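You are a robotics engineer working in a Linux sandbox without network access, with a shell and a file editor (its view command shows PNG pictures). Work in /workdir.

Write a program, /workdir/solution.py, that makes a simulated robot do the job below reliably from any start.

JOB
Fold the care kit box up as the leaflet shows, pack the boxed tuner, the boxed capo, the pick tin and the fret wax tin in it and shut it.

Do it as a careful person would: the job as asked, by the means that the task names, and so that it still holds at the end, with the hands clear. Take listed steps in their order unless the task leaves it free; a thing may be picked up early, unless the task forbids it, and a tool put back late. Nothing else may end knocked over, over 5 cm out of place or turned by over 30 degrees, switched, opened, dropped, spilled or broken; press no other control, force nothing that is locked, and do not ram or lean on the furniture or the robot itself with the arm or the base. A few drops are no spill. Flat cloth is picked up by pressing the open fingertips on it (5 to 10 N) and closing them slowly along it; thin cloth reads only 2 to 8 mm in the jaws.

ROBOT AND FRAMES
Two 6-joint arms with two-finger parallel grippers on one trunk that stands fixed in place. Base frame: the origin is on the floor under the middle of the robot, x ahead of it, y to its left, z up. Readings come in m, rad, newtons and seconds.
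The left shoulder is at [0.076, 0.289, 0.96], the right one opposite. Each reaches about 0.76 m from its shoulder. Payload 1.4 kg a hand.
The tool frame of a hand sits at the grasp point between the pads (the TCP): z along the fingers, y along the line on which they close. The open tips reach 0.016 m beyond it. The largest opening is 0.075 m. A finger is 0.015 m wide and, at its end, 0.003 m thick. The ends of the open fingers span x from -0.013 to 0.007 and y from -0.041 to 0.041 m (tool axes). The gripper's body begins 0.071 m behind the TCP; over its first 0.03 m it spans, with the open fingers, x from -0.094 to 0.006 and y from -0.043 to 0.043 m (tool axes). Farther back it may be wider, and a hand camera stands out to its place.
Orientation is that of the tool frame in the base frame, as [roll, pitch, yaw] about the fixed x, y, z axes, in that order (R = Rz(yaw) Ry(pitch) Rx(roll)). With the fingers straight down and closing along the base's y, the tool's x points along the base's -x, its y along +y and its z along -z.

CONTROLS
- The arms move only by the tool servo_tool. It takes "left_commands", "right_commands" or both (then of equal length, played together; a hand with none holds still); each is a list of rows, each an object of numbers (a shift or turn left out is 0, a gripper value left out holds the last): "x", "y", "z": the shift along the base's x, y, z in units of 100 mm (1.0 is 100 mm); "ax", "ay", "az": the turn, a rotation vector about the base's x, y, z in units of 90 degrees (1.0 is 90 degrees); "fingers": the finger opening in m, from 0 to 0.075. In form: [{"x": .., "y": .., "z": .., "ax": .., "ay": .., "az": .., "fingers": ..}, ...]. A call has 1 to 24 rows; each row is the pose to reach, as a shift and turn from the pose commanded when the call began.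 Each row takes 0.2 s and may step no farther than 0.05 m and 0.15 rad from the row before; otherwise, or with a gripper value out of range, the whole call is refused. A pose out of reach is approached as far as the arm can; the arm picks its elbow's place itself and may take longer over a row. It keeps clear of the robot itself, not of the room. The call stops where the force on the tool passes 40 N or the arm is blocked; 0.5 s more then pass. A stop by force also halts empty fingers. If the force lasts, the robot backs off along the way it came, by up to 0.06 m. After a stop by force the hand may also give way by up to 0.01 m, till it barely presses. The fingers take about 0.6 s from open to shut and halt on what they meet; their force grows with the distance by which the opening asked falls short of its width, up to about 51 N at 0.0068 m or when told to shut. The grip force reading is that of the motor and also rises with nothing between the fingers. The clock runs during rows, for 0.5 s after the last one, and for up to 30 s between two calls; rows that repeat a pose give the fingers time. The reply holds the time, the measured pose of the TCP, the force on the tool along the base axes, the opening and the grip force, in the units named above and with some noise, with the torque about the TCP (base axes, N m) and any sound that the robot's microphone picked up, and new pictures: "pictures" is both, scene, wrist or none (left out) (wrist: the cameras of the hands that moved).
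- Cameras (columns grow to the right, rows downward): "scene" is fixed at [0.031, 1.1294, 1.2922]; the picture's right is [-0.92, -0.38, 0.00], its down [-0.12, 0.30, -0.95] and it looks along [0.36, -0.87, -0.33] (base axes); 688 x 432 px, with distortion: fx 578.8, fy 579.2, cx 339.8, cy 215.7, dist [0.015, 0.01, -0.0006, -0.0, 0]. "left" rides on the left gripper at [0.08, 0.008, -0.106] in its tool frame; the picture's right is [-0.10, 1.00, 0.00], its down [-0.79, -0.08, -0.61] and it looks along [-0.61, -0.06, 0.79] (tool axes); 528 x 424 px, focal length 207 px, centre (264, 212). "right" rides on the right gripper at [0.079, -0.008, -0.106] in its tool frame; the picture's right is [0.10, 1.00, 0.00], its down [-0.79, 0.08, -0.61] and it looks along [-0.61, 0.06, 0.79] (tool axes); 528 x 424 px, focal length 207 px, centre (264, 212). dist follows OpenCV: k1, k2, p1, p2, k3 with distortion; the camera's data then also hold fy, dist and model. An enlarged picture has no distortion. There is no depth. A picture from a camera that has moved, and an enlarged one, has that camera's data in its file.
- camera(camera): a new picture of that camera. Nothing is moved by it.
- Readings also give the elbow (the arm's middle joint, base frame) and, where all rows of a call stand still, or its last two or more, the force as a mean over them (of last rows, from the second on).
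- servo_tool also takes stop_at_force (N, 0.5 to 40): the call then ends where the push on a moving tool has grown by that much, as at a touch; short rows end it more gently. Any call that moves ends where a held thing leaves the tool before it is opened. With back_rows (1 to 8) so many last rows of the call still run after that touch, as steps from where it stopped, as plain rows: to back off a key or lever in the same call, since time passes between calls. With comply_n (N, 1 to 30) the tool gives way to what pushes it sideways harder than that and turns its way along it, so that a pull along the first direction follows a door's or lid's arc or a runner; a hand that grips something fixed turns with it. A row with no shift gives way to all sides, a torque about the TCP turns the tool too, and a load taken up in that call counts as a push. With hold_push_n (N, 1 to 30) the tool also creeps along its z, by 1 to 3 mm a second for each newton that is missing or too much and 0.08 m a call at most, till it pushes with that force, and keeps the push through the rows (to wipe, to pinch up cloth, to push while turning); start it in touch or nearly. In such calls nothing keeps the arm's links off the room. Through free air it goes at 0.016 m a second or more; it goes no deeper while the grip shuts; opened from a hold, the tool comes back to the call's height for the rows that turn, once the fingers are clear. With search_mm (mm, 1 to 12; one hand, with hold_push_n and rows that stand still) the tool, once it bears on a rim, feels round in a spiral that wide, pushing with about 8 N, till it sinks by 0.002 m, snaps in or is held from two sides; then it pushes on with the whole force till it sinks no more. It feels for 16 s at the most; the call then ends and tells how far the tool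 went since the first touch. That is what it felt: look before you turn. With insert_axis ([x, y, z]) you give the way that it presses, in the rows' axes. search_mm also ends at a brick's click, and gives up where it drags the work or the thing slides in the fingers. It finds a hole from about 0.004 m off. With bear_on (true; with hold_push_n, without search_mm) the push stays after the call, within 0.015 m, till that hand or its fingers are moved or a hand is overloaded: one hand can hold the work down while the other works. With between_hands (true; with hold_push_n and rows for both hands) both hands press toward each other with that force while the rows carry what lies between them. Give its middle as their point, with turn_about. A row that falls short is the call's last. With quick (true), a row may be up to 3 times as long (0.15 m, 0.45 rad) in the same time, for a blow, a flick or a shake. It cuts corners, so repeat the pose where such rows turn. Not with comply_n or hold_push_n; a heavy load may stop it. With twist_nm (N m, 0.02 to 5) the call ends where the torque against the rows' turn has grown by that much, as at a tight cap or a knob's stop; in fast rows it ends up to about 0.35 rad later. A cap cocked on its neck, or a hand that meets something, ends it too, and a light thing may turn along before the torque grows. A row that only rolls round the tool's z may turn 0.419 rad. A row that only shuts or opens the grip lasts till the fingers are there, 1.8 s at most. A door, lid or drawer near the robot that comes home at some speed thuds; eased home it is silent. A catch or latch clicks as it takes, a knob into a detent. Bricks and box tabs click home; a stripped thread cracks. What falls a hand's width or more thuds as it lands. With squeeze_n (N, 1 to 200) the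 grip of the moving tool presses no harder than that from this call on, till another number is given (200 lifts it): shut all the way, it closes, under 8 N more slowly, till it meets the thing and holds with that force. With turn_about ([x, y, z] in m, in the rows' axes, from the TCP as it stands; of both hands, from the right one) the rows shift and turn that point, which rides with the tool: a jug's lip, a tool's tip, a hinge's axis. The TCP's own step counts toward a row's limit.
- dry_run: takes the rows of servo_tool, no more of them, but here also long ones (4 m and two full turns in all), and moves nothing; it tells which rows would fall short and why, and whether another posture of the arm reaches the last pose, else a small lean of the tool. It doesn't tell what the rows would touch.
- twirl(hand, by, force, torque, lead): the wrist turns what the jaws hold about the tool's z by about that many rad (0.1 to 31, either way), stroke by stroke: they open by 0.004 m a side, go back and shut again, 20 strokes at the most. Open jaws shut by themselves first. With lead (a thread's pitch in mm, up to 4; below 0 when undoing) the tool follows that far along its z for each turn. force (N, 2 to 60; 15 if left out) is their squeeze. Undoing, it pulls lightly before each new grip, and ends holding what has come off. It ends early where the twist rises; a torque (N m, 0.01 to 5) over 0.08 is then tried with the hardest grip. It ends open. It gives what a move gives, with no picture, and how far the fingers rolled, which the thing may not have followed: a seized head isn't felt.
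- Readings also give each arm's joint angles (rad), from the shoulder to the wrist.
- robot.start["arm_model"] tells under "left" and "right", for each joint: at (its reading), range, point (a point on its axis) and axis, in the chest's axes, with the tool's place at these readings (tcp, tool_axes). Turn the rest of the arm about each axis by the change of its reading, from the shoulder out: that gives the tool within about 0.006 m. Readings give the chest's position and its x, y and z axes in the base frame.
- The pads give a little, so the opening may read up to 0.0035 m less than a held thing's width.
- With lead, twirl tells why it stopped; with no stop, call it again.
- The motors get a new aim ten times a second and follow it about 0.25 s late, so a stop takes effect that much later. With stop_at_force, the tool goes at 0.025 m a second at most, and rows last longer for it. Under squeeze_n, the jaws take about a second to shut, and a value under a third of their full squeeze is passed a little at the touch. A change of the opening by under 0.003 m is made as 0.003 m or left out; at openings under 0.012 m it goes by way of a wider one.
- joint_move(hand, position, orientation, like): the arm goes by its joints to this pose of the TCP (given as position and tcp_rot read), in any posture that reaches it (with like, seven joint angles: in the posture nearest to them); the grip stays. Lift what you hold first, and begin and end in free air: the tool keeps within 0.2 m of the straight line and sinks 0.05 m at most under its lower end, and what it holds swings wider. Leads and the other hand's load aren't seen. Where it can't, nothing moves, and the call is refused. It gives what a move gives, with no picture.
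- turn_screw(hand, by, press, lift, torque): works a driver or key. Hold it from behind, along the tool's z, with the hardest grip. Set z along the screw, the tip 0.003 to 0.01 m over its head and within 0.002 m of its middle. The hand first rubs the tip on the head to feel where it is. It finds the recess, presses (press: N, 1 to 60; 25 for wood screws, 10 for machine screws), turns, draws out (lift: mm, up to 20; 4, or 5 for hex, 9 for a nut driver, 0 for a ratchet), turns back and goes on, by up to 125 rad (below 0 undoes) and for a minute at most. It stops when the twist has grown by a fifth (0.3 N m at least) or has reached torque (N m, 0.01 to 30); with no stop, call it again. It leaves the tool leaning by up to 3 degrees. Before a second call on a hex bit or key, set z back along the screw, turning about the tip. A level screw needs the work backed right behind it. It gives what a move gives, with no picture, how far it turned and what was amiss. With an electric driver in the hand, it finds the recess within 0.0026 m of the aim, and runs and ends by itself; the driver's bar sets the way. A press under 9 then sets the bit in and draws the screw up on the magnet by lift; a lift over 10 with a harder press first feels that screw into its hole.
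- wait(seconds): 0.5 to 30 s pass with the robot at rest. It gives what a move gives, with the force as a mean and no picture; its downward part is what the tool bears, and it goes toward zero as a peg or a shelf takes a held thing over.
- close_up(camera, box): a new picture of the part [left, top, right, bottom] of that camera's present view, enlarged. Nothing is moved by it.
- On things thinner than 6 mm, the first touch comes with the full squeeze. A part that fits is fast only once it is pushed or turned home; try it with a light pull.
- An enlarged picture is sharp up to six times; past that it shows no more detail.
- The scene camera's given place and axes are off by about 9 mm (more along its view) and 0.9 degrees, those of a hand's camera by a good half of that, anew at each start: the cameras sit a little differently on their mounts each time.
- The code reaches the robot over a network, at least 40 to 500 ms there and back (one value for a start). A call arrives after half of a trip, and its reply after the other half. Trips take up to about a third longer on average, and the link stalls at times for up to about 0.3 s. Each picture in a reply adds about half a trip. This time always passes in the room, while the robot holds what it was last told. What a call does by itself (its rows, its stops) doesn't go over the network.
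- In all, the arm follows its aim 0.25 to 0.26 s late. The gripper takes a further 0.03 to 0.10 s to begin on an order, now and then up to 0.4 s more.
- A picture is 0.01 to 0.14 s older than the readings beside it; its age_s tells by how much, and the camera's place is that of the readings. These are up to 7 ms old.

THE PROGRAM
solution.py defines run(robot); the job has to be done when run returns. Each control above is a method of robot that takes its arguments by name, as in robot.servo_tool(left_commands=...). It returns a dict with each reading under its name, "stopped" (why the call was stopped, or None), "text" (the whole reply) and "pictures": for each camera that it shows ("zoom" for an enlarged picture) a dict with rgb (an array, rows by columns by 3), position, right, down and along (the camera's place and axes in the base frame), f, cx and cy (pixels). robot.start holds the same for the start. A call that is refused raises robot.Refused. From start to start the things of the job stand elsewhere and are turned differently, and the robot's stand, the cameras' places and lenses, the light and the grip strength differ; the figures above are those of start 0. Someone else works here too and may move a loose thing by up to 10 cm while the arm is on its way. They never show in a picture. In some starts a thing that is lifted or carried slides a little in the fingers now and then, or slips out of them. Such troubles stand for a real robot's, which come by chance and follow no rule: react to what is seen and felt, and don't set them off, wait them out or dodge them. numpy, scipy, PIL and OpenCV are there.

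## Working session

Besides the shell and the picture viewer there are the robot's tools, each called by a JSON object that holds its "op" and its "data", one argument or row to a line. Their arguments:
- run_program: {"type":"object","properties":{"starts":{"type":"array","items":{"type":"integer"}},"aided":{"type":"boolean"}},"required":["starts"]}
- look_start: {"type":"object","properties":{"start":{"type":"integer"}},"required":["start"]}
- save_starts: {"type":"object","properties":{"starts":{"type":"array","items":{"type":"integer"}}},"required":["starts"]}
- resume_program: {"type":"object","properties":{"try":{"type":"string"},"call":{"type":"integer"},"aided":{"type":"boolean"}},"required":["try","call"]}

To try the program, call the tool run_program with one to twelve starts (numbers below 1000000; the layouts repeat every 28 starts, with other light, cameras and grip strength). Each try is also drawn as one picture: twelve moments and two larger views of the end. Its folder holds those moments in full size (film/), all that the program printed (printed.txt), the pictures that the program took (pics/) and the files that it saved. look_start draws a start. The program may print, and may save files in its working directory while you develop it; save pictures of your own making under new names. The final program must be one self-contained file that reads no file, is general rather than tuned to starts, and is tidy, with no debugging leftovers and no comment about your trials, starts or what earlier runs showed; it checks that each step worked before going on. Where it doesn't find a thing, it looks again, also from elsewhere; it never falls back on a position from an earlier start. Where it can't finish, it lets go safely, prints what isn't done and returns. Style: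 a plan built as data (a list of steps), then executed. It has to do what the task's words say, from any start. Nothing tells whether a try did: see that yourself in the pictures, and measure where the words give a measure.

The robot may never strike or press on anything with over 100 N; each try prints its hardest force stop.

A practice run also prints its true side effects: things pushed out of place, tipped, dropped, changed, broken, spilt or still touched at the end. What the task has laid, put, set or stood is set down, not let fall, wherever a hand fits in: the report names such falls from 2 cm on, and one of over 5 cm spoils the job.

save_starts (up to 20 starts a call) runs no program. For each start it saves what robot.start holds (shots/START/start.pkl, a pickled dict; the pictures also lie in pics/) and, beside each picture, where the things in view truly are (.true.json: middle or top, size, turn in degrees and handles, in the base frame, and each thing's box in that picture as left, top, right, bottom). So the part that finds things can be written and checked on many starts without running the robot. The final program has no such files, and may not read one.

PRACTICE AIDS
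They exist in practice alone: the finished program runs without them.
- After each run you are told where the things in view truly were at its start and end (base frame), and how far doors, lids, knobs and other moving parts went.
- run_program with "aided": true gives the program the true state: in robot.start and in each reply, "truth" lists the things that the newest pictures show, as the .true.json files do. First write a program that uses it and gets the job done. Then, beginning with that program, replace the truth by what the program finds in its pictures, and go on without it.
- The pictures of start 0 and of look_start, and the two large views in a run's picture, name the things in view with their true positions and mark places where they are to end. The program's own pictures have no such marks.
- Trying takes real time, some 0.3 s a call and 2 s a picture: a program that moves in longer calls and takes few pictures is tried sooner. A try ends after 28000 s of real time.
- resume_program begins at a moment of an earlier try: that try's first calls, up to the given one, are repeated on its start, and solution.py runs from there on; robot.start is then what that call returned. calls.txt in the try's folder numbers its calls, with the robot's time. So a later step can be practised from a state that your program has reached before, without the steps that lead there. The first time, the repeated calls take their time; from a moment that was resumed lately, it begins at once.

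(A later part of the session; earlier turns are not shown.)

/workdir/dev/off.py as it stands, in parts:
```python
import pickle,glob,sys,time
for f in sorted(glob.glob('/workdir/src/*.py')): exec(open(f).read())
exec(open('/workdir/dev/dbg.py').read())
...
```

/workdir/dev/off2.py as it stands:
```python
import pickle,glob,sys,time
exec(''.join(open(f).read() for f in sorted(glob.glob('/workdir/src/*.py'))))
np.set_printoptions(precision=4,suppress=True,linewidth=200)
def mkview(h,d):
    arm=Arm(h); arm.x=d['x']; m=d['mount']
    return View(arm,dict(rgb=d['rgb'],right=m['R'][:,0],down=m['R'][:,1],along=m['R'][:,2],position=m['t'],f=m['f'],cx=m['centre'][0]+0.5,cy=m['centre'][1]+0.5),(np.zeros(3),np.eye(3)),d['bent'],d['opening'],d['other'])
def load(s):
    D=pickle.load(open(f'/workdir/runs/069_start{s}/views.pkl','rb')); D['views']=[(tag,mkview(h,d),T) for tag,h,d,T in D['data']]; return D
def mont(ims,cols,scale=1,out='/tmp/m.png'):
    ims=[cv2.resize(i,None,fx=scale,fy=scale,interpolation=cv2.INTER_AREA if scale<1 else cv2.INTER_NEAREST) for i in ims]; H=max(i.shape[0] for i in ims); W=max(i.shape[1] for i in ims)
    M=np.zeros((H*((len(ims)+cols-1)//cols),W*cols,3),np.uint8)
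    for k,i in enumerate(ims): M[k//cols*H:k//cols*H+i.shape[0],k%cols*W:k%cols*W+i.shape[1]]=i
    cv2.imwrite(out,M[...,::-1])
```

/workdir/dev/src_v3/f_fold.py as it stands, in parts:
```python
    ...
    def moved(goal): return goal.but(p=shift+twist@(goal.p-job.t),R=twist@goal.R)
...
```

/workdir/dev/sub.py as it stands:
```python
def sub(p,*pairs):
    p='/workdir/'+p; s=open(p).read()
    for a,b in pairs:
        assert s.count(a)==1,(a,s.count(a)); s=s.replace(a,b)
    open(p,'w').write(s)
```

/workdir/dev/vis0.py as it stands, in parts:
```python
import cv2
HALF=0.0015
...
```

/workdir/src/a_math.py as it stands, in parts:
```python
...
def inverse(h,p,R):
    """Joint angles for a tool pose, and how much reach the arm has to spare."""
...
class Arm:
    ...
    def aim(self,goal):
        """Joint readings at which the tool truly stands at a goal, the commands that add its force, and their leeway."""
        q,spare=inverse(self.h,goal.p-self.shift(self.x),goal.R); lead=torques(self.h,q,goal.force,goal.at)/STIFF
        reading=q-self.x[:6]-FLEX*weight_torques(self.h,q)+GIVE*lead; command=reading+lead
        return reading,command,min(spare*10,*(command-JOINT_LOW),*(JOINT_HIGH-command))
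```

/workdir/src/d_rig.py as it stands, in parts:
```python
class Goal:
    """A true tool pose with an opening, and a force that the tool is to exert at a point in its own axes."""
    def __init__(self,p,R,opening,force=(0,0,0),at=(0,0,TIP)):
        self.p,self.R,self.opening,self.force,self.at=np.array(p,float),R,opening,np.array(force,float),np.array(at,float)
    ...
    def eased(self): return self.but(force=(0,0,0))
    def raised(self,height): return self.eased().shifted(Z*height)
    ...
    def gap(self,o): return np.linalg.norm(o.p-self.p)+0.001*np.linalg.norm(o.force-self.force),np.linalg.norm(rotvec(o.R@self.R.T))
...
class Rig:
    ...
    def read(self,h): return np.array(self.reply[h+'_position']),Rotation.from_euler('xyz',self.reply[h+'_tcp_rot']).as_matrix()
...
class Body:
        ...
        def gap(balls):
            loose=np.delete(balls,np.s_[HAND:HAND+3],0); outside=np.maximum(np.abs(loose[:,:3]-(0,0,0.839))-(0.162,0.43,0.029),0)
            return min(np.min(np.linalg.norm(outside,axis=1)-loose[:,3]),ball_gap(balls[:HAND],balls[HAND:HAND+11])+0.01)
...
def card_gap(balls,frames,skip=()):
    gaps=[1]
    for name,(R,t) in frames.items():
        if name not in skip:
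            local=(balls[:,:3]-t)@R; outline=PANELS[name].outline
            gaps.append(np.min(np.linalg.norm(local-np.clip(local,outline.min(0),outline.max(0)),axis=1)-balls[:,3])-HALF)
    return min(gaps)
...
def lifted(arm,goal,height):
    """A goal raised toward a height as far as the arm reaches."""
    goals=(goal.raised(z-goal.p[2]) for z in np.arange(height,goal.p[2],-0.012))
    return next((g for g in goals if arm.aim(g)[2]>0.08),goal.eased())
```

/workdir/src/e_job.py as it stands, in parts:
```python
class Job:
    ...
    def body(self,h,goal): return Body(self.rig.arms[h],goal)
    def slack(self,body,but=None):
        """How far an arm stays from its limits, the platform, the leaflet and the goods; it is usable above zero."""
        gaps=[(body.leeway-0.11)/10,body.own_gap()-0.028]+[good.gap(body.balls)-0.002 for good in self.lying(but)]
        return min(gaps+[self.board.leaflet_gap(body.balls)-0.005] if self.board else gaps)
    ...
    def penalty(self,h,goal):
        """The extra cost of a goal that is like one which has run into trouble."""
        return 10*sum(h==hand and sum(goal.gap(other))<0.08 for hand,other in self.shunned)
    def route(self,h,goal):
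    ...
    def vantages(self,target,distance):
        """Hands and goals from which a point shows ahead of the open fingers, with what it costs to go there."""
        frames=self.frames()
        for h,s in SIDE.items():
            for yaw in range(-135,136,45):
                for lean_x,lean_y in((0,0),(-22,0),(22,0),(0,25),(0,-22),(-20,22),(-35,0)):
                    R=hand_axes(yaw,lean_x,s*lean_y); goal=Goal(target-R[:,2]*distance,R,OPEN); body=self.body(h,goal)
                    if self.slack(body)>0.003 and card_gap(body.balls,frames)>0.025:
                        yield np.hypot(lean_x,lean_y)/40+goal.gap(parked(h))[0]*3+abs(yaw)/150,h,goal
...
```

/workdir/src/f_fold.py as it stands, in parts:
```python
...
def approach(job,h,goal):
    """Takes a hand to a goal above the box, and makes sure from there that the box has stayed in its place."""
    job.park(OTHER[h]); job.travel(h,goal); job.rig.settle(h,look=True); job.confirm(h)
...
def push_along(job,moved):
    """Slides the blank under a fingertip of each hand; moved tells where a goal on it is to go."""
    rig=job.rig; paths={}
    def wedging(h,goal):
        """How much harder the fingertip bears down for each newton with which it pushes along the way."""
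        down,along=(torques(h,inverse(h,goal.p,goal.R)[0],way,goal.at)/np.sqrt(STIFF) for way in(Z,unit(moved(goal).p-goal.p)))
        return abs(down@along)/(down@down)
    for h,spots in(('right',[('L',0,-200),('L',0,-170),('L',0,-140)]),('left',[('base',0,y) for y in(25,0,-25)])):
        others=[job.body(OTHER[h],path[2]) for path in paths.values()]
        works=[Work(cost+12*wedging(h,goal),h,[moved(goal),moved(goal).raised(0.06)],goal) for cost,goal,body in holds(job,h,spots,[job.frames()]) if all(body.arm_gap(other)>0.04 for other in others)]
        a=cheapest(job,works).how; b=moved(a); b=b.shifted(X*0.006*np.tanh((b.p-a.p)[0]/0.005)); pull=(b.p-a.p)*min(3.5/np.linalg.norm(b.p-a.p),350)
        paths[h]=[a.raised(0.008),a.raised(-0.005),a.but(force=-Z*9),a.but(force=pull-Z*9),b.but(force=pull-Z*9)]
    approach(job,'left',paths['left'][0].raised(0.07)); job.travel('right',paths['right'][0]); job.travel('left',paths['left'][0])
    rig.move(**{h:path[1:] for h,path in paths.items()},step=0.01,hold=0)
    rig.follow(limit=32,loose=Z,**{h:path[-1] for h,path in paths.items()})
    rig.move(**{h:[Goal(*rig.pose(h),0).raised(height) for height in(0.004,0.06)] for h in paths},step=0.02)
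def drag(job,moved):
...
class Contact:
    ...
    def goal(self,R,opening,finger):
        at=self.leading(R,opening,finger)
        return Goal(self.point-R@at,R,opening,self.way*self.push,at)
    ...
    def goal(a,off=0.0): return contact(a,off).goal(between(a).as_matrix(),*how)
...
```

```bash
cd /workdir && rm -rf dev/src_v6 && cp -r src dev/src_v6 && python3 - <<'P'
exec(open('/workdir/dev/sub.py').read())
sub('src/e_job.py',
('''        """The extra cost of a goal that is like one which has run into trouble."""
        return 10*sum(h==hand and sum(goal.gap(other))<0.08 for hand,other in self.shunned)''',
'''        """The extra cost of a goal near the arm's full stretch, or like one that has run into trouble."""
        return 400*max(0,0.025-inverse(h,goal.p,goal.R)[1])+10*sum(h==hand and sum(goal.gap(other))<0.08 for hand,other in self.shunned)'''),
("if self.slack(body)>0.003 and card_gap(body.balls,frames)>0.025:","if body.leeway>0.19 and self.slack(body)>0.003 and card_gap(body.balls,frames)>0.025:"))
sub('src/f_fold.py',("approach(job,'left',paths['left'][0].raised(0.07))","approach(job,'left',paths['left'][0].raised(0.04))"),
("[moved(goal),moved(goal).raised(0.06)],goal)","[moved(goal).raised(0.06),moved(goal)],goal)"),
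("for height in(0.004,0.06)] for h in paths}","for height in(0.004,0.045)] for h in paths}"))
sub('src/d_rig.py',("if arm.aim(g)[2]>0.08),goal.eased())","if arm.aim(g)[2]>0.1),goal.eased())"))
P
cat > dev/clean.py <<'P'
"""Formats the compact sources into the final program."""
import ast,glob,io,re,sys,tokenize,functools
W=120; Pr=ast._Precedence
class Un(ast._Unparser):
    def bare(self,*nodes):
        for n in nodes:
            if isinstance(n,ast.Tuple) and len(n.elts)>1: self.set_precedence(Pr.TUPLE,n)
    def visit_Assign(self,n): self.bare(n.value); super().visit_Assign(n)
    def visit_Return(self,n): self.bare(n.value); super().visit_Return(n)
    def visit_Yield(self,n):
        with self.require_parens(Pr.YIELD,n):
            self.write('yield')
            if n.value: self.write(' '); self.set_precedence(Pr.TUPLE,n.value); self.traverse(n.value)
    def visit_Call(self,n):
        if len(n.args)==1 and not n.keywords and isinstance(n.args[0],ast.GeneratorExp):
            self.set_precedence(Pr.ATOM,n.func); self.traverse(n.func); self.traverse(n.args[0])
        else: super().visit_Call(n)
    def visit_BoolOp(self,n):
        op=self.boolops[n.op.__class__.__name__]; p=self.boolop_precedence[op]
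        def each(v): self.set_precedence(Pr.NOT,v); self.traverse(v)
        with self.require_parens(p,n): self.interleave(lambda:self.write(f' {op} '),each,n.values)
    def visit_BinOp(self,n):
        if isinstance(n.op,ast.Pow) and isinstance(n.right,ast.UnaryOp): self.set_precedence(Pr.FACTOR,n.right)
        super().visit_BinOp(n)
    def visit_Constant(self,n):
        if isinstance(n.value,float): self.write(re.sub(r'e-0',r'e-',repr(n.value)))
        else: super().visit_Constant(n)
PRI={'for':1,'if':3,'else':3,'or':4,'and':5,'<':9,'>':9,'==':9,'<=':9,'>=':9,'!=':9,'in':14,'|':6,'&':7,'+':8,'-':8,'*':13,'/':13,'@':15}
def breaks(line):
    """Events along a line: ('(',pos), (')',pos), ('b',pos,penalty)."""
    toks=[t for t in tokenize.generate_tokens(io.StringIO(line.strip()+'\n').readline) if t.string.strip()]; off=len(line)-len(line.lstrip()); ev=[]; f=0; prev=None; infor=0; lam=[]; depth=0
    for t in toks:
        a,b=t.start[1]+off,t.end[1]+off; s=t.string; name=tokenize.tok_name[t.type]
        if name=='FSTRING_START': f+=1
        elif name=='FSTRING_END': f-=1
        elif not f:
            if t.type==tokenize.OP and s in'([{': ev.append(('(',b)); depth+=1
            elif t.type==tokenize.OP and s in')]}': ev.append((')',a)); depth-=1
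            elif s=='lambda': lam.append(depth)
            elif s==':' and lam and lam[-1]==depth: lam.pop()
            elif s==',' and not infor and not (lam and lam[-1]==depth): ev.append(('b',b+1,2))
            elif s in PRI and line[a-1]==' ' and line[b:b+1]==' ' and prev!='not' and prev not in('=','return'): ev.append(('b',a,PRI[s]))
            if s=='for': infor+=1
            if s=='in' and infor: infor-=1
        prev=s
    return ev
def layout(line):
    base=len(line)-len(line.lstrip()); ev=breaks(line); head=line.rstrip().endswith(':'); hang=8 if head else 4
    @functools.lru_cache(None)
    def go(i,start,col,stack,own):
        """From event i on; the present line began at text position start, in column col."""
        if i==len(ev): return (0,()) if col+len(line)-start<=W else (1e9,())
        e=ev[i]; here=col+e[1]-start
        if here>W+1: return 1e9,()
        if e[0]=='(':
            best=go(i+1,start,col,stack+((here+(4 if head and here==base+4 else 0),0),),own)
            if line[e[1]] not in')]}' and here<=W and here>own+hang+8:
                c,r=go(i+1,e[1],own+hang,stack+((own+hang,1),),own+hang); c+=46+len(stack)*14
                if c<best[0]: best=c,((e[1],own+hang),)+r
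            return best
        if e[0]==')': return go(i+1,start,col,stack[:-1],own)
        best=go(i+1,start,col,stack,own)
        if stack and here-1<=W:
            to=stack[-1][0]; c,r=go(i+1,e[1],to,stack,to); c+=30+len(stack)*9+e[2]*2.5+max(0,to-60)*0.5+(W-here)*0.01
            if c<best[0]: best=c,((e[1],to),)+r
        return best
    cost,cuts=go(0,0,0,(),base); out=[]; start=col=0
    for pos,to in cuts+((len(line),0),): out.append(' '*col+line[start:pos].rstrip()); start,col=pos,to
    return cost,out
def wrap(line):
    if len(line)<=W or line.lstrip().startswith(('"""','#')): return [line]
    options=[layout(line)]; m=re.match(r'(\s*(?:(?:el)?if |while |return |yield |[\w.\[\], ]+? [-+*&|]?= ))(.*?)(:?)$',line)
    if m:
        c,o=layout(f'{m[1]}({m[2]}){m[3]}'); options.append((c+8,o))
    c,o=min(options,key=lambda x:x[0])
    if c>1e8: print('cannot wrap:',line,file=sys.stderr)
    return o
def docstring(line):
    import textwrap
    pad=' '*(len(line)-len(line.lstrip())); return textwrap.wrap(line.strip(),W,initial_indent=pad,subsequent_indent=pad)
source=''.join(open(f).read() for f in sorted(glob.glob('/workdir/src/*.py')))
marked=re.sub(r'(?m)^( *)(#.*)$',lambda m:m[1]+'COMMENT('+repr(m[2])+')',source)
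out=[]; lines=[l for l in Un().visit(ast.parse(marked)).split('\n') if l.strip()]; was_def=False
for k,l in enumerate(lines):
    s=l.strip(); pad=l[:len(l)-len(l.lstrip())]
    if s.startswith('COMMENT('): l=pad+ast.literal_eval(s[8:-1]); s=l.strip()
    last=out[-1] if out else ''; is_def=s.startswith(('def ','class ')); lastpad=len(lines[k-1])-len(lines[k-1].lstrip()) if k else 0
    if not pad and k:
        if s.startswith('# ---'): out+=['','']
        elif last.startswith('# ---'): out+=['']*(1+is_def)
        elif is_def or was_def: out+=['','']
        elif (s.startswith('#') and not last.startswith('#')) or (last.startswith(('import','from'))!=s.startswith(('import','from'))) or s=='import cv2': out+=['']
        was_def=is_def; nested=[]
    elif pad:
        closing=[d for d in nested if d>=len(pad)]; nested=[d for d in nested if d<len(pad)]
        if closing or (is_def and not last.rstrip().endswith(':')) or (last.rstrip().endswith('"""') and lines[k-2].startswith('class')): out+=['']
        if is_def: nested.append(len(pad))
    out+=docstring(l) if s.startswith('"""') and len(l)>W else wrap(l)
text='\n'.join(out)+'\n'
def norm(t):
    tree=ast.parse(t)
    for n in ast.walk(tree):
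        if isinstance(n,ast.Constant) and isinstance(n.value,str): n.value=' '.join(n.value.split())
    return ast.dump(tree)
assert norm(text)==norm(source)
open(sys.argv[1],'w').write(text); print(len(out),'lines; longest',max(map(len,out)))
tree=ast.parse(source); used={n.id for n in ast.walk(tree) if isinstance(n,ast.Name) and isinstance(n.ctx,ast.Load)}|{n.attr for n in ast.walk(tree) if isinstance(n,ast.Attribute) and isinstance(n.ctx,ast.Load)}
defined={n.name for n in ast.walk(tree) if isinstance(n,(ast.FunctionDef,ast.ClassDef))}|{n.id for n in ast.walk(tree) if isinstance(n,ast.Name) and isinstance(n.ctx,ast.Store)}|{n.attr for n in ast.walk(tree) if isinstance(n,ast.Attribute) and isinstance(n.ctx,ast.Store)}|{a.asname or a.name for n in ast.walk(tree) if isinstance(n,(ast.Import,ast.ImportFrom)) for a in n.names}
print('unused:',sorted(defined-used-{'_','run','__init__'}))
for fn in ast.walk(tree):
    if isinstance(fn,ast.FunctionDef):
        loads={n.id for n in ast.walk(fn) if isinstance(n,ast.Name) and isinstance(n.ctx,ast.Load)}; stores={n.id for n in ast.walk(fn) if isinstance(n,ast.Name) and isinstance(n.ctx,ast.Store)}|{a.arg for a in fn.args.args}
        if stores-loads-{'_','self'}: print(' unused in',fn.name,stores-loads-{'_','self'})
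P
python3 dev/clean.py /tmp/clean.py && sed -n 1,110p /tmp/clean.py
```

```text
2416 lines; longest 120
unused: []
 unused in beside {'opening'}
"""Folds the care kit box, packs the four goods in it and shuts it."""

import copy
import heapq
import itertools
from collections import namedtuple
from contextlib import suppress

import cv2
import numpy as np
from scipy.spatial import ConvexHull
from scipy.spatial.distance import cdist
from scipy.spatial.transform import Rotation, Slerp

SIDE = {'left': 1, 'right': -1}
OTHER = {'left': 'right', 'right': 'left'}
X, Y, Z = np.eye(3)
DOWN = np.diag([-1.0, 1.0, -1.0])
TABLE_Z = 0.74
BOARD_Z = 0.753
BOARD_HALF = np.array([0.17, 0.39])
HALF = 0.0015
TIP = 0.016
OPEN = 0.075


class Trouble(Exception):
    """A step could not be done."""


class OutOfReach(Trouble):
    """No posture of the arms will do for a step."""


def vec(*a):
    return np.array(a, float)


def cos(degrees):
    return np.cos(np.radians(degrees))


def sin(degrees):
    return np.sin(np.radians(degrees))


def corners(*values):
    return np.array(list(itertools.product(*values)), float)


def unit(v):
    return v / np.linalg.norm(v)


def rot(v):
    """Rotation matrix of a rotation vector."""
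    x, y, z = v
    a = (x * x + y * y + z * z) ** 0.5
    if a < 1e-12:
        return np.eye(3)
    K = np.array([[0, -z, y], [z, 0, -x], [-y, x, 0]]) / a
    return np.eye(3) + np.sin(a) * K + (1 - np.cos(a)) * K @ K


def turn(axis, degrees):
    return rot(np.asarray(axis) * np.radians(degrees))


def rotvec(R):
    return Rotation.from_matrix(R).as_rotvec()


def heading(direction):
    return np.degrees(np.arctan2(direction[1], direction[0]))


def hand_axes(yaw, lean_x=0, lean_y=0):
    """Fingers down, yawed about the vertical, the wrist leaning so many degrees toward +x and +y."""
    return rot(np.radians([-lean_y, lean_x, 0])) @ turn(Z, yaw) @ DOWN


def solve(residuals, x, sigma, scale, prior=0, rounds=3):
    """Robust Gauss-Newton fit with a Gaussian prior; gives the parameters, residuals and standard deviations."""
    for _ in range(rounds):
        r = residuals(x)
        J = np.array([(residuals(x + d) - r) * 1000.0 for d in np.diag(sigma) * 0.001]).T
        w = 1 / (1 + (r / scale) ** 2) ** 2 / scale ** 2
        H = J.T @ (J * w[:, None]) + np.eye(len(x))
        x = x - sigma * np.linalg.solve(H, J.T @ (w * r) + (x - prior) / sigma)
    return x, residuals(x), np.sqrt(np.diag(np.linalg.inv(H))) * sigma


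JOINT_LOW = vec(-2.583, -1.535, 0.035, -1.535, 0.035, -2.059)
JOINT_HIGH = vec(3.019, 2.059, 3.054, 1.535, 3.106, 2.059)
WRIST = vec(-0.044, 0, -0.1663)
STIFF = vec(300, 345, 350, 25, 14, 14)
GIVE = vec(0.28, 0.46, 0.24, 0.18, 0.05, 0.23)
FLEX = vec(0.001, 0.0012, 0.0016, 0.0125, 0.022, 0.01)
DEAD = np.radians([0.15, 0.35, 0.35, 0.45, 0.45, 0.5])


def inverse(h, p, R):
    """Joint angles for a tool pose, and how much reach the arm has to spare."""
    s = SIDE[h]
    W = p + R @ WRIST - vec(0.06, 0.3 * s, 0.96)
    a = np.arctan2(W[1], W[0])
    M = rot(-a * Z) @ R @ DOWN
    tilt = -np.arcsin(np.clip(M[1, 2], -1, 1))
    pitch = np.arctan2(M[0, 2], M[2, 2])
    roll = np.arctan2(M[1, 0], M[1, 1])
```

```bash
cd /workdir && cat dev/fake.py | head -80; cat dev/dbg.py
```

```text
"""Kinematic dry run of the plan: python3 dev/fake.py START..."""
exec(open('/workdir/dev/off2.py').read())
import json,traceback
class FakeRobot:
    class Refused(Exception): pass
    def __init__(s):
        s.pose={h:(vec(0.34,0.42*SIDE[h],0.95),DOWN) for h in SIDE}; s.o={h:OPEN for h in SIDE}; s.job=None; s.start=s.reply(); s.rows=0; s.log=[]
    def reply(s):
        r={'stopped':None,'text':'','pictures':{},'heard':'click'}
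        for h,(p,R) in s.pose.items(): r.update({h+'_position':p,h+'_tcp_rot':Rotation.from_matrix(R).as_euler('xyz'),h+'_opening':s.o[h] or (s.job.width if s.job else 0),h+'_gripper_force':0,h+'_joint angles':[0]*7,h+'_contact_force':[0,0,0]})
        return r
    def servo_tool(s,**a):
        start=dict(s.pose); n=max(len(a.get(h+'_commands',[])) for h in SIDE)
        for i in range(n):
            for h in SIDE:
                if h+'_commands' in a:
                    r=a[h+'_commands'][i]; p,R=start[h]
                    s.pose[h]=(p+vec(r['x'],r['y'],r['z'])/10,rot(vec(r['ax'],r['ay'],r['az'])*np.pi/2)@R); s.o[h]=r['fingers']
            s.log.append({h:Goal(*s.pose[h],s.o[h]) for h in SIDE}); s.rows+=1
        return s.reply()
    def joint_move(s,**a): return s.reply()
    def wait(s,**a): return s.reply()
Rig.follow=lambda s,limit=0,within=0,loose=0,**g:(s.move(**g),1)[1]
Rig.view=lambda s,h:1
Arm.bent=lambda s,q,c:q+FLEX*weight_torques(s.h,q)
Rig.settle=lambda s,*h,look=False:None
press=lambda rig,h,goal,wanted:(rig.move(**{h:goal.but(force=-Z*wanted*0.7)}),wanted*0.7)[1]
D=load(3); SIGHTS={}
for _,v,_ in D['views']: v.other=(vec(0,0,5),DOWN,OPEN); SIGHTS[v.arm.h]=(v.on_tool(),v.hidden(6))
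real_best=best_carry
def best_carry(job,good,places,hands=SIDE):
    b=real_best(job,good,places,hands)
    if b:
        job.width=b[1].width; job.note.add(f"{good.name[-5:]}:{b[1].hand[0]}c{b[0]:.0f}{'S' if places[0][2] is None else ''}")
    return b
class Fake(Job):
    width=0
    def measure(s,*a): s.expect(); return True
    def confirm(s,h): pass
    def seek(s,g): pass
    def trace(s,v,g): return True
    def spot(s,view,good,near=None): return True
    def route(s,h,goal):
        r=Job.route(s,h,goal); s.worst=min(s.worst,r[0]); return r
def layout(n):
    T={t['name']:t for f in glob.glob(f'/workdir/shots/{n}/pics/*.true.json') for t in json.load(open(f))['things']}
    T.setdefault('packing board',dict(centre=[0.482,0.126],yaw=-90)); return T
def dry(T,steps=None,seed=0):
    r=FakeRobot(); j=Fake(r); rng=np.random.default_rng(seed)
    for h,arm in j.rig.arms.items(): arm.x[:6]+=np.radians([0.3,0.7,0.6,2.9,1.6,2.5])*rng.normal(size=6); j.rig.goal[h]=Goal(*j.rig.pose(h),OPEN)
    print(' j4',*(np.degrees(a.x[3]).round(1) for a in j.rig.arms.values()),end='')
    pass; r.job=j; j.sights=SIGHTS; b=T['care kit box']; j.put_box(*b['centre'][:2],b['yaw']%360-180); b=T['packing board']; j.board=Board(*b['centre'][:2],(b['yaw']+180)%180-90); t0=time.time(); out=[]; j.note=set()
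    for n,g in j.goods.items():
        t=T.get(n,dict(centre=j.board.t+[0.05,0.33*(1 if 'boxed' in n else -1)+0.04*('tuner' in n or 'pick' in n),0]+X*0.08*('pick' in n or 'tuner' in n),yaw=20)); g.R=turn(Z,t['yaw']); g.p=vec(*t['centre'])
        z,tip=list(j.board.rests(g.p,g.solid@g.R.T))[-1 if t.get('tilt') else 0]; g.p[2]=z; g.R=tip@g.R
    for k,step in enumerate(PLAN):
        if k<2 or (steps and k not in steps): continue
        j.worst=1; t1=time.time()
        try:
            for i in range(3):
                if step.station: keep_station(j,step.station)
                if step.action(j,*step.arguments): break
            else: out.append(f'{step.what}: check')
        except Trouble as e:
            out.append(f'{k} {step.what}: {e} @{traceback.extract_tb(e.__traceback__)[1].lineno}')
            if j.load: j.load.good.p=j.load.origin; j.load=None
            for h in SIDE: r.pose[h]=chain(h,j.rig.arms[h].aim(parked(h))[1])[:2]; j.rig.goal[h]=parked(h); j.rig.command[h]=r.pose[h]
            if step.action in(fold_over,fold_ear): j.angles[step.arguments[0]]=80
            if step.action is pry: j.angles[step.arguments[0]]=16
            if step.action is roll_front: j.angles.update(LOCKED)
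        g=[1,1]
        for row in r.log:
            a,b=(Body.__new__(Body) for h in SIDE)
            for o,h in zip((a,b),SIDE): o.balls=o.reckoned=arm_balls(h,inverse(h,row[h].p,row[h].R)[0],row[h].opening)
            g=[min(g[0],a.arm_gap(b)),min(g[1],a.own_gap(),b.own_gap())]
        r.log=[]
        if k in(14,28): j.note.add(f'{k}:{g[0]*1000:.0f}/{g[1]*1000:.0f}')
        if g[0]<0.027 or g[1]<0.022 or j.worst<-0.003 or time.time()-t1>25: out.append(f'{k} {step.what}: arms {g[0]*1000:.0f} platform {g[1]*1000:.0f} route {j.worst*1000:.0f} {time.time()-t1:.0f}s')
    print(' home',station(j,'home').round(3),f'{time.time()-t0:.0f}s rows {r.rows}',sorted(j.note),*out,sep='\n     ' if out else ' ',flush=True)
    return j
import json,pickle,base64,sys,zlib,time,traceback
np.set_printoptions(precision=4,suppress=True,linewidth=200)
SHORT={'care kit box':'box','right front ear':'NF','left front ear':'FF','right back ear':'NB','left back ear':'FB','right side':'N','left side':'F','front wall':'W','wall top':'T','inner wall':'I','back wall':'B','lid':'L','lid flap':'LF','right lid wing':'NW','left lid wing':'FW'}
def truth(r): return {SHORT.get(t['name'][13:],SHORT.get(t['name'],t['name'])):t for t in r.get('truth',[])}
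CHEAT=False; STOP=None; LOG=open('log.txt','w')
def log(*a): print(*a,file=LOG,flush=True)
class Spy:
    def __init__(s,robot): s.r=robot; s.start=robot.start; s.Refused=robot.Refused; s.n=0; s.T=truth(robot.start); s.all=dict(s.T); s.top=0
    def __getattr__(s,k):
        def call(**a):
            r=getattr(s.r,k)(**a); s.n+=1; T=truth(r)
            if T: s.T=T; s.all.update(T)
            if 'left_contact_force' in r:
                F=[np.round(r[h+'_contact_force']).astype(int).tolist() for h in SIDE]
                log('    #',s.n,k[:5],*[f"{h[0]}{len(a[h+'_commands'])} {(np.array(r[h+'_position'])*1000).round().astype(int).tolist()} F{f} o{r[h+'_opening']*1000:.0f}" for h,f in zip(SIDE,F) if h+'_commands' in a],r.get('stopped') or '',r.get('heard',''))
            for key in r:
                if key not in s.start and key not in('stopped','text','pictures','truth') and not any(w in key for w in('joints allow','mean force','taken','stop')): log('  >>',s.n,key,str(r[key])[:150])
            return r
        return call
def pack_view(v): return dict(h=v.arm.h,rgb=v.rgb,mount=vars(v.mount),bent=v.bent,opening=v.opening,other=v.other,x=v.arm.x,tint=v.arm.board_tint)
def draw(view,camera,frames):
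    im=view.rgb[...,::-1].copy(); e=card_edges(camera,frames,view.hidden())
    for u in e.uv: cv2.circle(im,tuple(np.round(u).astype(int).tolist()),0,(255,0,255),-1)
    return im
class Dbg(Job):
    def __init__(s,robot):
        s.spy=Spy(robot); Job.__init__(s,s.spy); s.rig.job=s; s.first=0; s.off=None
        if 'RESUME' in globals():
            d,extra=min(((pickle.loads(zlib.decompress(base64.b64decode(b))),e) for b,e in RESUME),key=lambda c:abs(c[0].get('clock',0)-robot.start['clock'])*('clock' in c[0])+sum(np.linalg.norm(c[0]['command'][h][0]-robot.start[h+'_position']) for h in SIDE)+0.3*np.linalg.norm(c[0]['job']['place'][:2]-truth(robot.start).get('box',{'centre':c[0]['job']['place']})['centre'][:2])); exec(extra,globals()); s.spy.n=d['n']; s.first=globals().get('FIRST',d['k']); vars(s).update(d['job']); s.rig.command=d['command']; s.rig.trim=d['trim']
            for h in SIDE: vars(s.rig.arms[h]).update(d['arms'][h]); s.rig.goal[h]=Goal(**d['goal'][h]); s.sights[h]=(Camera(**d['sights'][h][0]),d['sights'][h][1])
            for n,(p,R) in d['goods'].items(): s.goods[n].p,s.goods[n].R=p,R
            s.board=Board(*d['board']); s.put_box(*s.place)
            if 'TROUBLED' in globals():
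                for h in SIDE: s.rig.command[h]=s.rig.read(h); s.rig.trim[h]=np.zeros(6); s.rig.goal[h]=Goal(*s.rig.pose(h),s.rig.opening(h)); log(h,s.rig.reply[h+'_joint angles'],s.rig.arms[h].aim(s.rig.goal[h])[2],s.rig.arms[h].aim(s.rig.goal[h].backed(0.02))[2])
                s.put_box(*TROUBLED); let_go(s); s.inspect()
    def mark(s,k):
        if not s.board: return
        d=dict(k=k,n=s.spy.n,clock=s.rig.reply['clock'],job=dict(place=s.place,angles=s.angles,off=s.off),command=s.rig.command,trim=s.rig.trim,arms={h:vars(s.rig.arms[h]) for h in SIDE},goal={h:vars(s.rig.goal[h]) for h in SIDE},
               sights={h:(vars(c),m) for h,(c,m) in s.sights.items()},goods={n:(g.p,g.R) for n,g in s.goods.items()},board=(*s.board.t[:2],s.board.yaw))
        open(f'mark_{k}.z','wb').write(zlib.compress(pickle.dumps(d)))
    def local(s,p): return ((p-s.t)@s.R*1000-[0,0,1.5]).round(1)
    def box_error(s):
        b=s.spy.all.get('box')
        if not b: return None
        e=s.place-[*b['centre'][:2],b['yaw']%360-180]
        if s.off is None: s.off=e
        return ((e-s.off)*[1000,1000,1]).round().astype(int).tolist()
    def keep(s,kind,views,before,**more):
        pickle.dump(dict(kind=kind,views=[pack_view(v) for v in views],before=before,after=(s.place,dict(s.angles)),T=dict(s.spy.all),board=s.board and (*s.board.t[:2],s.board.yaw),goods={n:(g.p,g.R) for n,g in s.goods.items()},off=s.off,**more),open(f'keep_{s.spy.n:03d}_{kind}.pkl','wb'))
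    def measure(s,views):
        names,guesses=s.doubt; before=(s.place,dict(s.angles)); t0=time.time(); ok=Job.measure(s,views); T=s.spy.all; s.keep('measure',views,before,names=names,guesses=guesses)
        wrong={n:T[n]['now'] for n in PANELS if n in T and abs(T[n]['now']-s.angles[n])>(6 if n not in('T','I') else 12)}
        log(' ',s.spy.n,'measure',ok,s.box_error(),*[f"{n}={s.angles[n]:.0f}"+(f"/{T[n]['now']:.0f}" if n in T else '') for n in PANELS if n in names or n in wrong],(s.place*[1000,1000,1]).round().tolist(),'WRONG'*bool(wrong))
        cv2.imwrite(f'fit_{s.spy.n:03d}.jpg',np.hstack([draw(v,v.camera(),s.frames()) for v in views]))
        if CHEAT:
            s.angles.update(wrong)
            if not ok or np.abs(s.box_error()).max()>6: b=T['box']; s.put_box(*(s.off+[*b['centre'][:2],b['yaw']%360-180])); log('   pose cheated'); ok=True
        return ok
    def confirm(s,h):
        before=(s.place,dict(s.angles)); view=s.rig.view(h)
        try: Job.confirm(s,h); log(' ',s.spy.n,'confirm',((s.place-before[0])*[1000,1000,1]).round(1).tolist(),s.box_error())
        except Trouble:
            log(' ',s.spy.n,'confirm FAILED',s.box_error())
            if not CHEAT or np.abs(s.box_error()).max()>6: raise
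        finally: s.keep('confirm',[view],before)
    def track(s,**angles):
        before=(s.place,dict(s.angles)); e=s.box_error(); views=[]; real=s.card_fit
        def spy(v): views[:]=v; s.fit=real(v); return s.fit
        s.card_fit=spy; Job.track(s,**angles); del s.card_fit; s.keep('track',views,before,angles=angles)
        log(' ',s.spy.n,'measure track',((s.place-before[0])*[1000,1000,1]).round(1).tolist(),s.box_error(),f'q{s.fit.quality(PANELS):.2f}',*[f"{n}{s.fit.angles[n]:.0f}" for n in angles])
        cv2.imwrite(f'fit_{s.spy.n:03d}.jpg',np.hstack([draw(v,c,s.fit.frames()) for v,c in zip(views,s.fit.cameras)]))
    def trace(s,view,good):
        before=good.p; ok=Job.trace(s,view,good); t=s.spy.all.get(good.name)
        log(' ',s.spy.n,'spot',good.name,'trace' if ok else 'NOTRACE',(good.p*1000).round(),'box',s.local(good.p),*([((good.p-t['centre']-np.r_[s.off[:2],0])*1000).round(),t['tilt']] if t else []))
        if not ok: s.keep('trace',[view],before,name=good.name,near=before)
        return ok
    def spot(s,view,good,near=None):
        before=good.p; ok=Job.spot(s,view,good,near); t=s.spy.all.get(good.name); s.keep('spot'+good.name[-5:].strip().replace(' ',''),[view],before,name=good.name,near=near)
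        log(' ',s.spy.n,'spot',good.name,ok,*([(good.p*1000).round(),'box',s.local(good.p),f'tilt {np.degrees(np.arccos(abs(good.R[2,2]))):.0f}'] if ok else []),*([((good.p-t['centre']-np.r_[s.off[:2],0])*1000).round(),t['tilt']] if t and ok else []))
        return ok
WATCH=None; real_move=Rig.move
def watched(s,step=0.035,hold=1,look=False,squeeze=None,**paths):
    if not WATCH or step>0.021 or look: return real_move(s,step,hold,look,squeeze,**paths)
    paths={h:g if isinstance(g,list) else [g] for h,g in paths.items()}; n=max(map(len,paths.values())); k=WATCH[1]; job=s.job
    for i in range(0,n,k):
        real_move(s,step,hold*(i+k>=n),False,squeeze,**{h:g[i:i+k] or g[-1:] for h,g in paths.items()})
        for h in paths:
            r=job.spy.camera(camera=h); cv2.imwrite(f'x_{job.spy.n:03d}.jpg',np.asarray(r['pictures'][h]['rgb'])[...,::-1]); T=job.spy.all; g=s.goal[h]; p,R=s.pose(h)
            log('   w',job.spy.n,h[0],*[f"{m}={T[m]['now']:.0f}" for m in WATCH[0].split() if m in T],'want',job.local(g.p+g.R@g.at).round(),'is',job.local(p+R@g.at).round(),np.round(s.reply[h+'_contact_force']),np.round(np.array(T['box']['centre'][:2])*1000))
Rig.move=watched; real_follow=Rig.follow; FWATCH=None
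def followed(s,limit=20,within=0.003,loose=vec(0,0,0),**goals):
    ok=real_follow(s,limit,within,loose,**goals); job=s.job
    for h,g in goals.items():
        if FWATCH: r=job.spy.camera(camera=h); cv2.imwrite(f'x_{job.spy.n:03d}.jpg',np.asarray(r['pictures'][h]['rgb'])[...,::-1])
        T=job.spy.all; p,R=s.pose(h)
        log('   f' if FWATCH or not ok else '    #f',job.spy.n,h[0],ok,*[f"{m}={T[m]['now']:.0f}" for m in (FWATCH or '').split() if m in T],'want',job.local(g.p+g.R@g.at).round(),'is',job.local(p+R@g.at).round(),np.round(s.reply[h+'_contact_force']),*([np.round(np.array(T['box']['centre'][:2])*1000),T['box']['yaw']] if FWATCH else []))
    return ok
Rig.follow=followed
real_carry_out=carry_out; real_keep=keep_station
def keep_station(job,name):
    n=job.spy.n; before=job.place
    try: real_keep(job,name)
    except Exception as e: log('  TROUBLE in slide',job.spy.n,repr(e)); raise
    if job.spy.n>n: log('  slid',((before-station(job,name))*[1000,1000,1]).round().astype(int).tolist(),'>',((job.place-station(job,name))*[1000,1000,1]).round().astype(int).tolist())
def run(robot):
    job=Dbg(robot); t0=time.time(); out=[]
    for k,step in enumerate(PLAN):
        if k<job.first: continue
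        job.mark(k)
        if k==STOP: break
        log(k,step.what,'call',job.spy.n,f'{time.time()-t0:.0f}s'); count=[0]
        def action(*a):
            count[0]+=1
            try: return step.action(*a)
            except Exception as e: log('  TROUBLE',job.spy.n,repr(e)); raise
        try: ok=real_carry_out(job,step._replace(action=action))
        except Exception: traceback.print_exc(); ok=False
        if count[0]>1: out.append(f'{step.what} x{count[0]}')
        if not ok: print('FAILED',k,step.what); break
    else: k+=1
    print('steps',k,'calls',job.spy.n,f'{time.time()-t0:.0f}s',out)
    try: let_go(job)
    except Exception as e: print('let go',e)
def first_try(k,**patch):
    step=PLAN[k]; keep={n:globals()[n] for n in patch}; globals().update(patch)
    def action(*a):
        try: return step.action(*a)
        finally: globals().update(keep)
    PLAN[k]=step._replace(action=action)
def say(job,tag,h='left',names='W T I',finger=0):
    r=job.spy.camera(camera=h); cv2.imwrite(f'x_{job.spy.n:03d}.jpg',np.asarray(r['pictures'][h]['rgb'])[...,::-1]); T=job.spy.T; rig=job.rig
    log('   s',job.spy.n,tag,*[f"{m}={T[m]['now']:.0f}" for m in names.split() if m in T],'tip',job.local(rig.tip(h,finger)).round(),np.round(rig.reply[h+'_contact_force']),f"o{rig.opening(h)*1000:.1f} g{rig.reply[h+'_gripper_force']:.0f}",rig.heard)
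```

```bash
cd /workdir && export OMP_NUM_THREADS=1 OPENBLAS_NUM_THREADS=1 && sed -i 's/    def confirm(s,h): pass/    def confirm(s,h): pass\n    def track(s,**a): pass/' dev/fake.py && (timeout 550 python3 dev/fake.py 4 9 0 3 > /tmp/f1.txt 2>&1 &  timeout 550 python3 dev/fake.py 11 8 6 13 > /tmp/f2.txt 2>&1; wait); cat /tmp/f1.txt /tmp/f2.txt
```

```text
4 j4 3.1 1.8 home [0.402 0.03  1.   ] 62s rows 4054 [' capo:lc12', ' capo:lc34S', '14:42/52', '28:41/25', 'k tin:rc13', 'tuner:lc26S', 'tuner:lc5', 'x tin:rc21']
9 j4 3.0 -1.4 home
     [ 0.402  0.03  -2.   ]
     64s rows 4212
     [' capo:lc8S', ' capo:lc9', '14:45/52', '28:52/31', 'k tin:rc18S', 'k tin:rc3', 'tuner:lc24S', 'tuner:lc4', 'x tin:rc34S', 'x tin:rc5']
     16 fold the near wing up: arms 40 platform 20 route -4 4s
0 j4 1.5 -2.5 home [0.402 0.03  0.   ] 60s rows 3903 [' capo:lc10S', ' capo:lc8', '14:50/31', '28:51/32', 'k tin:rc3', 'tuner:lc6', 'x tin:rc8']
3 j4 -0.5 10.8 home
     [0.375 0.055 1.   ]
     62s rows 3926
     [' capo:lc37', '14:42/37', '28:25/32', 'k tin:rc19S', 'k tin:rc2', 'tuner:lc8', 'x tin:rc10S', 'x tin:rc3']
     28 shut the lid: arms 25 platform 32 route 5 1s
11 j4 -0.3 -4.2 home [0.402 0.047 1.   ] 65s rows 4090 [' capo:lc17', '14:63/52', '28:55/52', 'k tin:rc20S', 'k tin:rc3', 'tuner:lc42', 'x tin:rc30S', 'x tin:rc4']
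8 j4 0.1 5.2 home [0.378 0.03  0.   ] 62s rows 3903 [' capo:lc11', ' capo:lc14S', '14:41/32', '28:34/34', 'k tin:rc16S', 'k tin:rc4', 'tuner:lc4', 'x tin:rc16S', 'x tin:rc5']
6 j4 0.7 2.7 home [0.402 0.066 0.   ] 65s rows 4194 [' capo:lc12', ' capo:lc18S', '14:55/52', '28:41/34', 'k tin:rc1', 'k tin:rc17S', 'tuner:lc56S', 'tuner:lc6', 'x tin:rc31S', 'x tin:rc5']
13 j4 1.3 2.8 home [0.39 0.03 0.  ] 60s rows 3677 [' capo:lc14', '14:44/52', '28:44/48', 'k tin:rc2', 'tuner:lc7', 'x tin:rc20S', 'x tin:rc4']
```

```bash
cd /workdir && grep -n "400\*max" src/e_job.py | head -2 && ./mk "CHEAT=False" && python3 -c "import ast;ast.parse(open('solution.py').read())" && ls runs | tail -3
```

```text
30:        return 400*max(0,0.025-inverse(h,goal.p,goal.R)[1])+10*sum(h==hand and sum(goal.gap(other))<0.08 for hand,other in self.shunned)
111_start39
112_start32
113_start32
```

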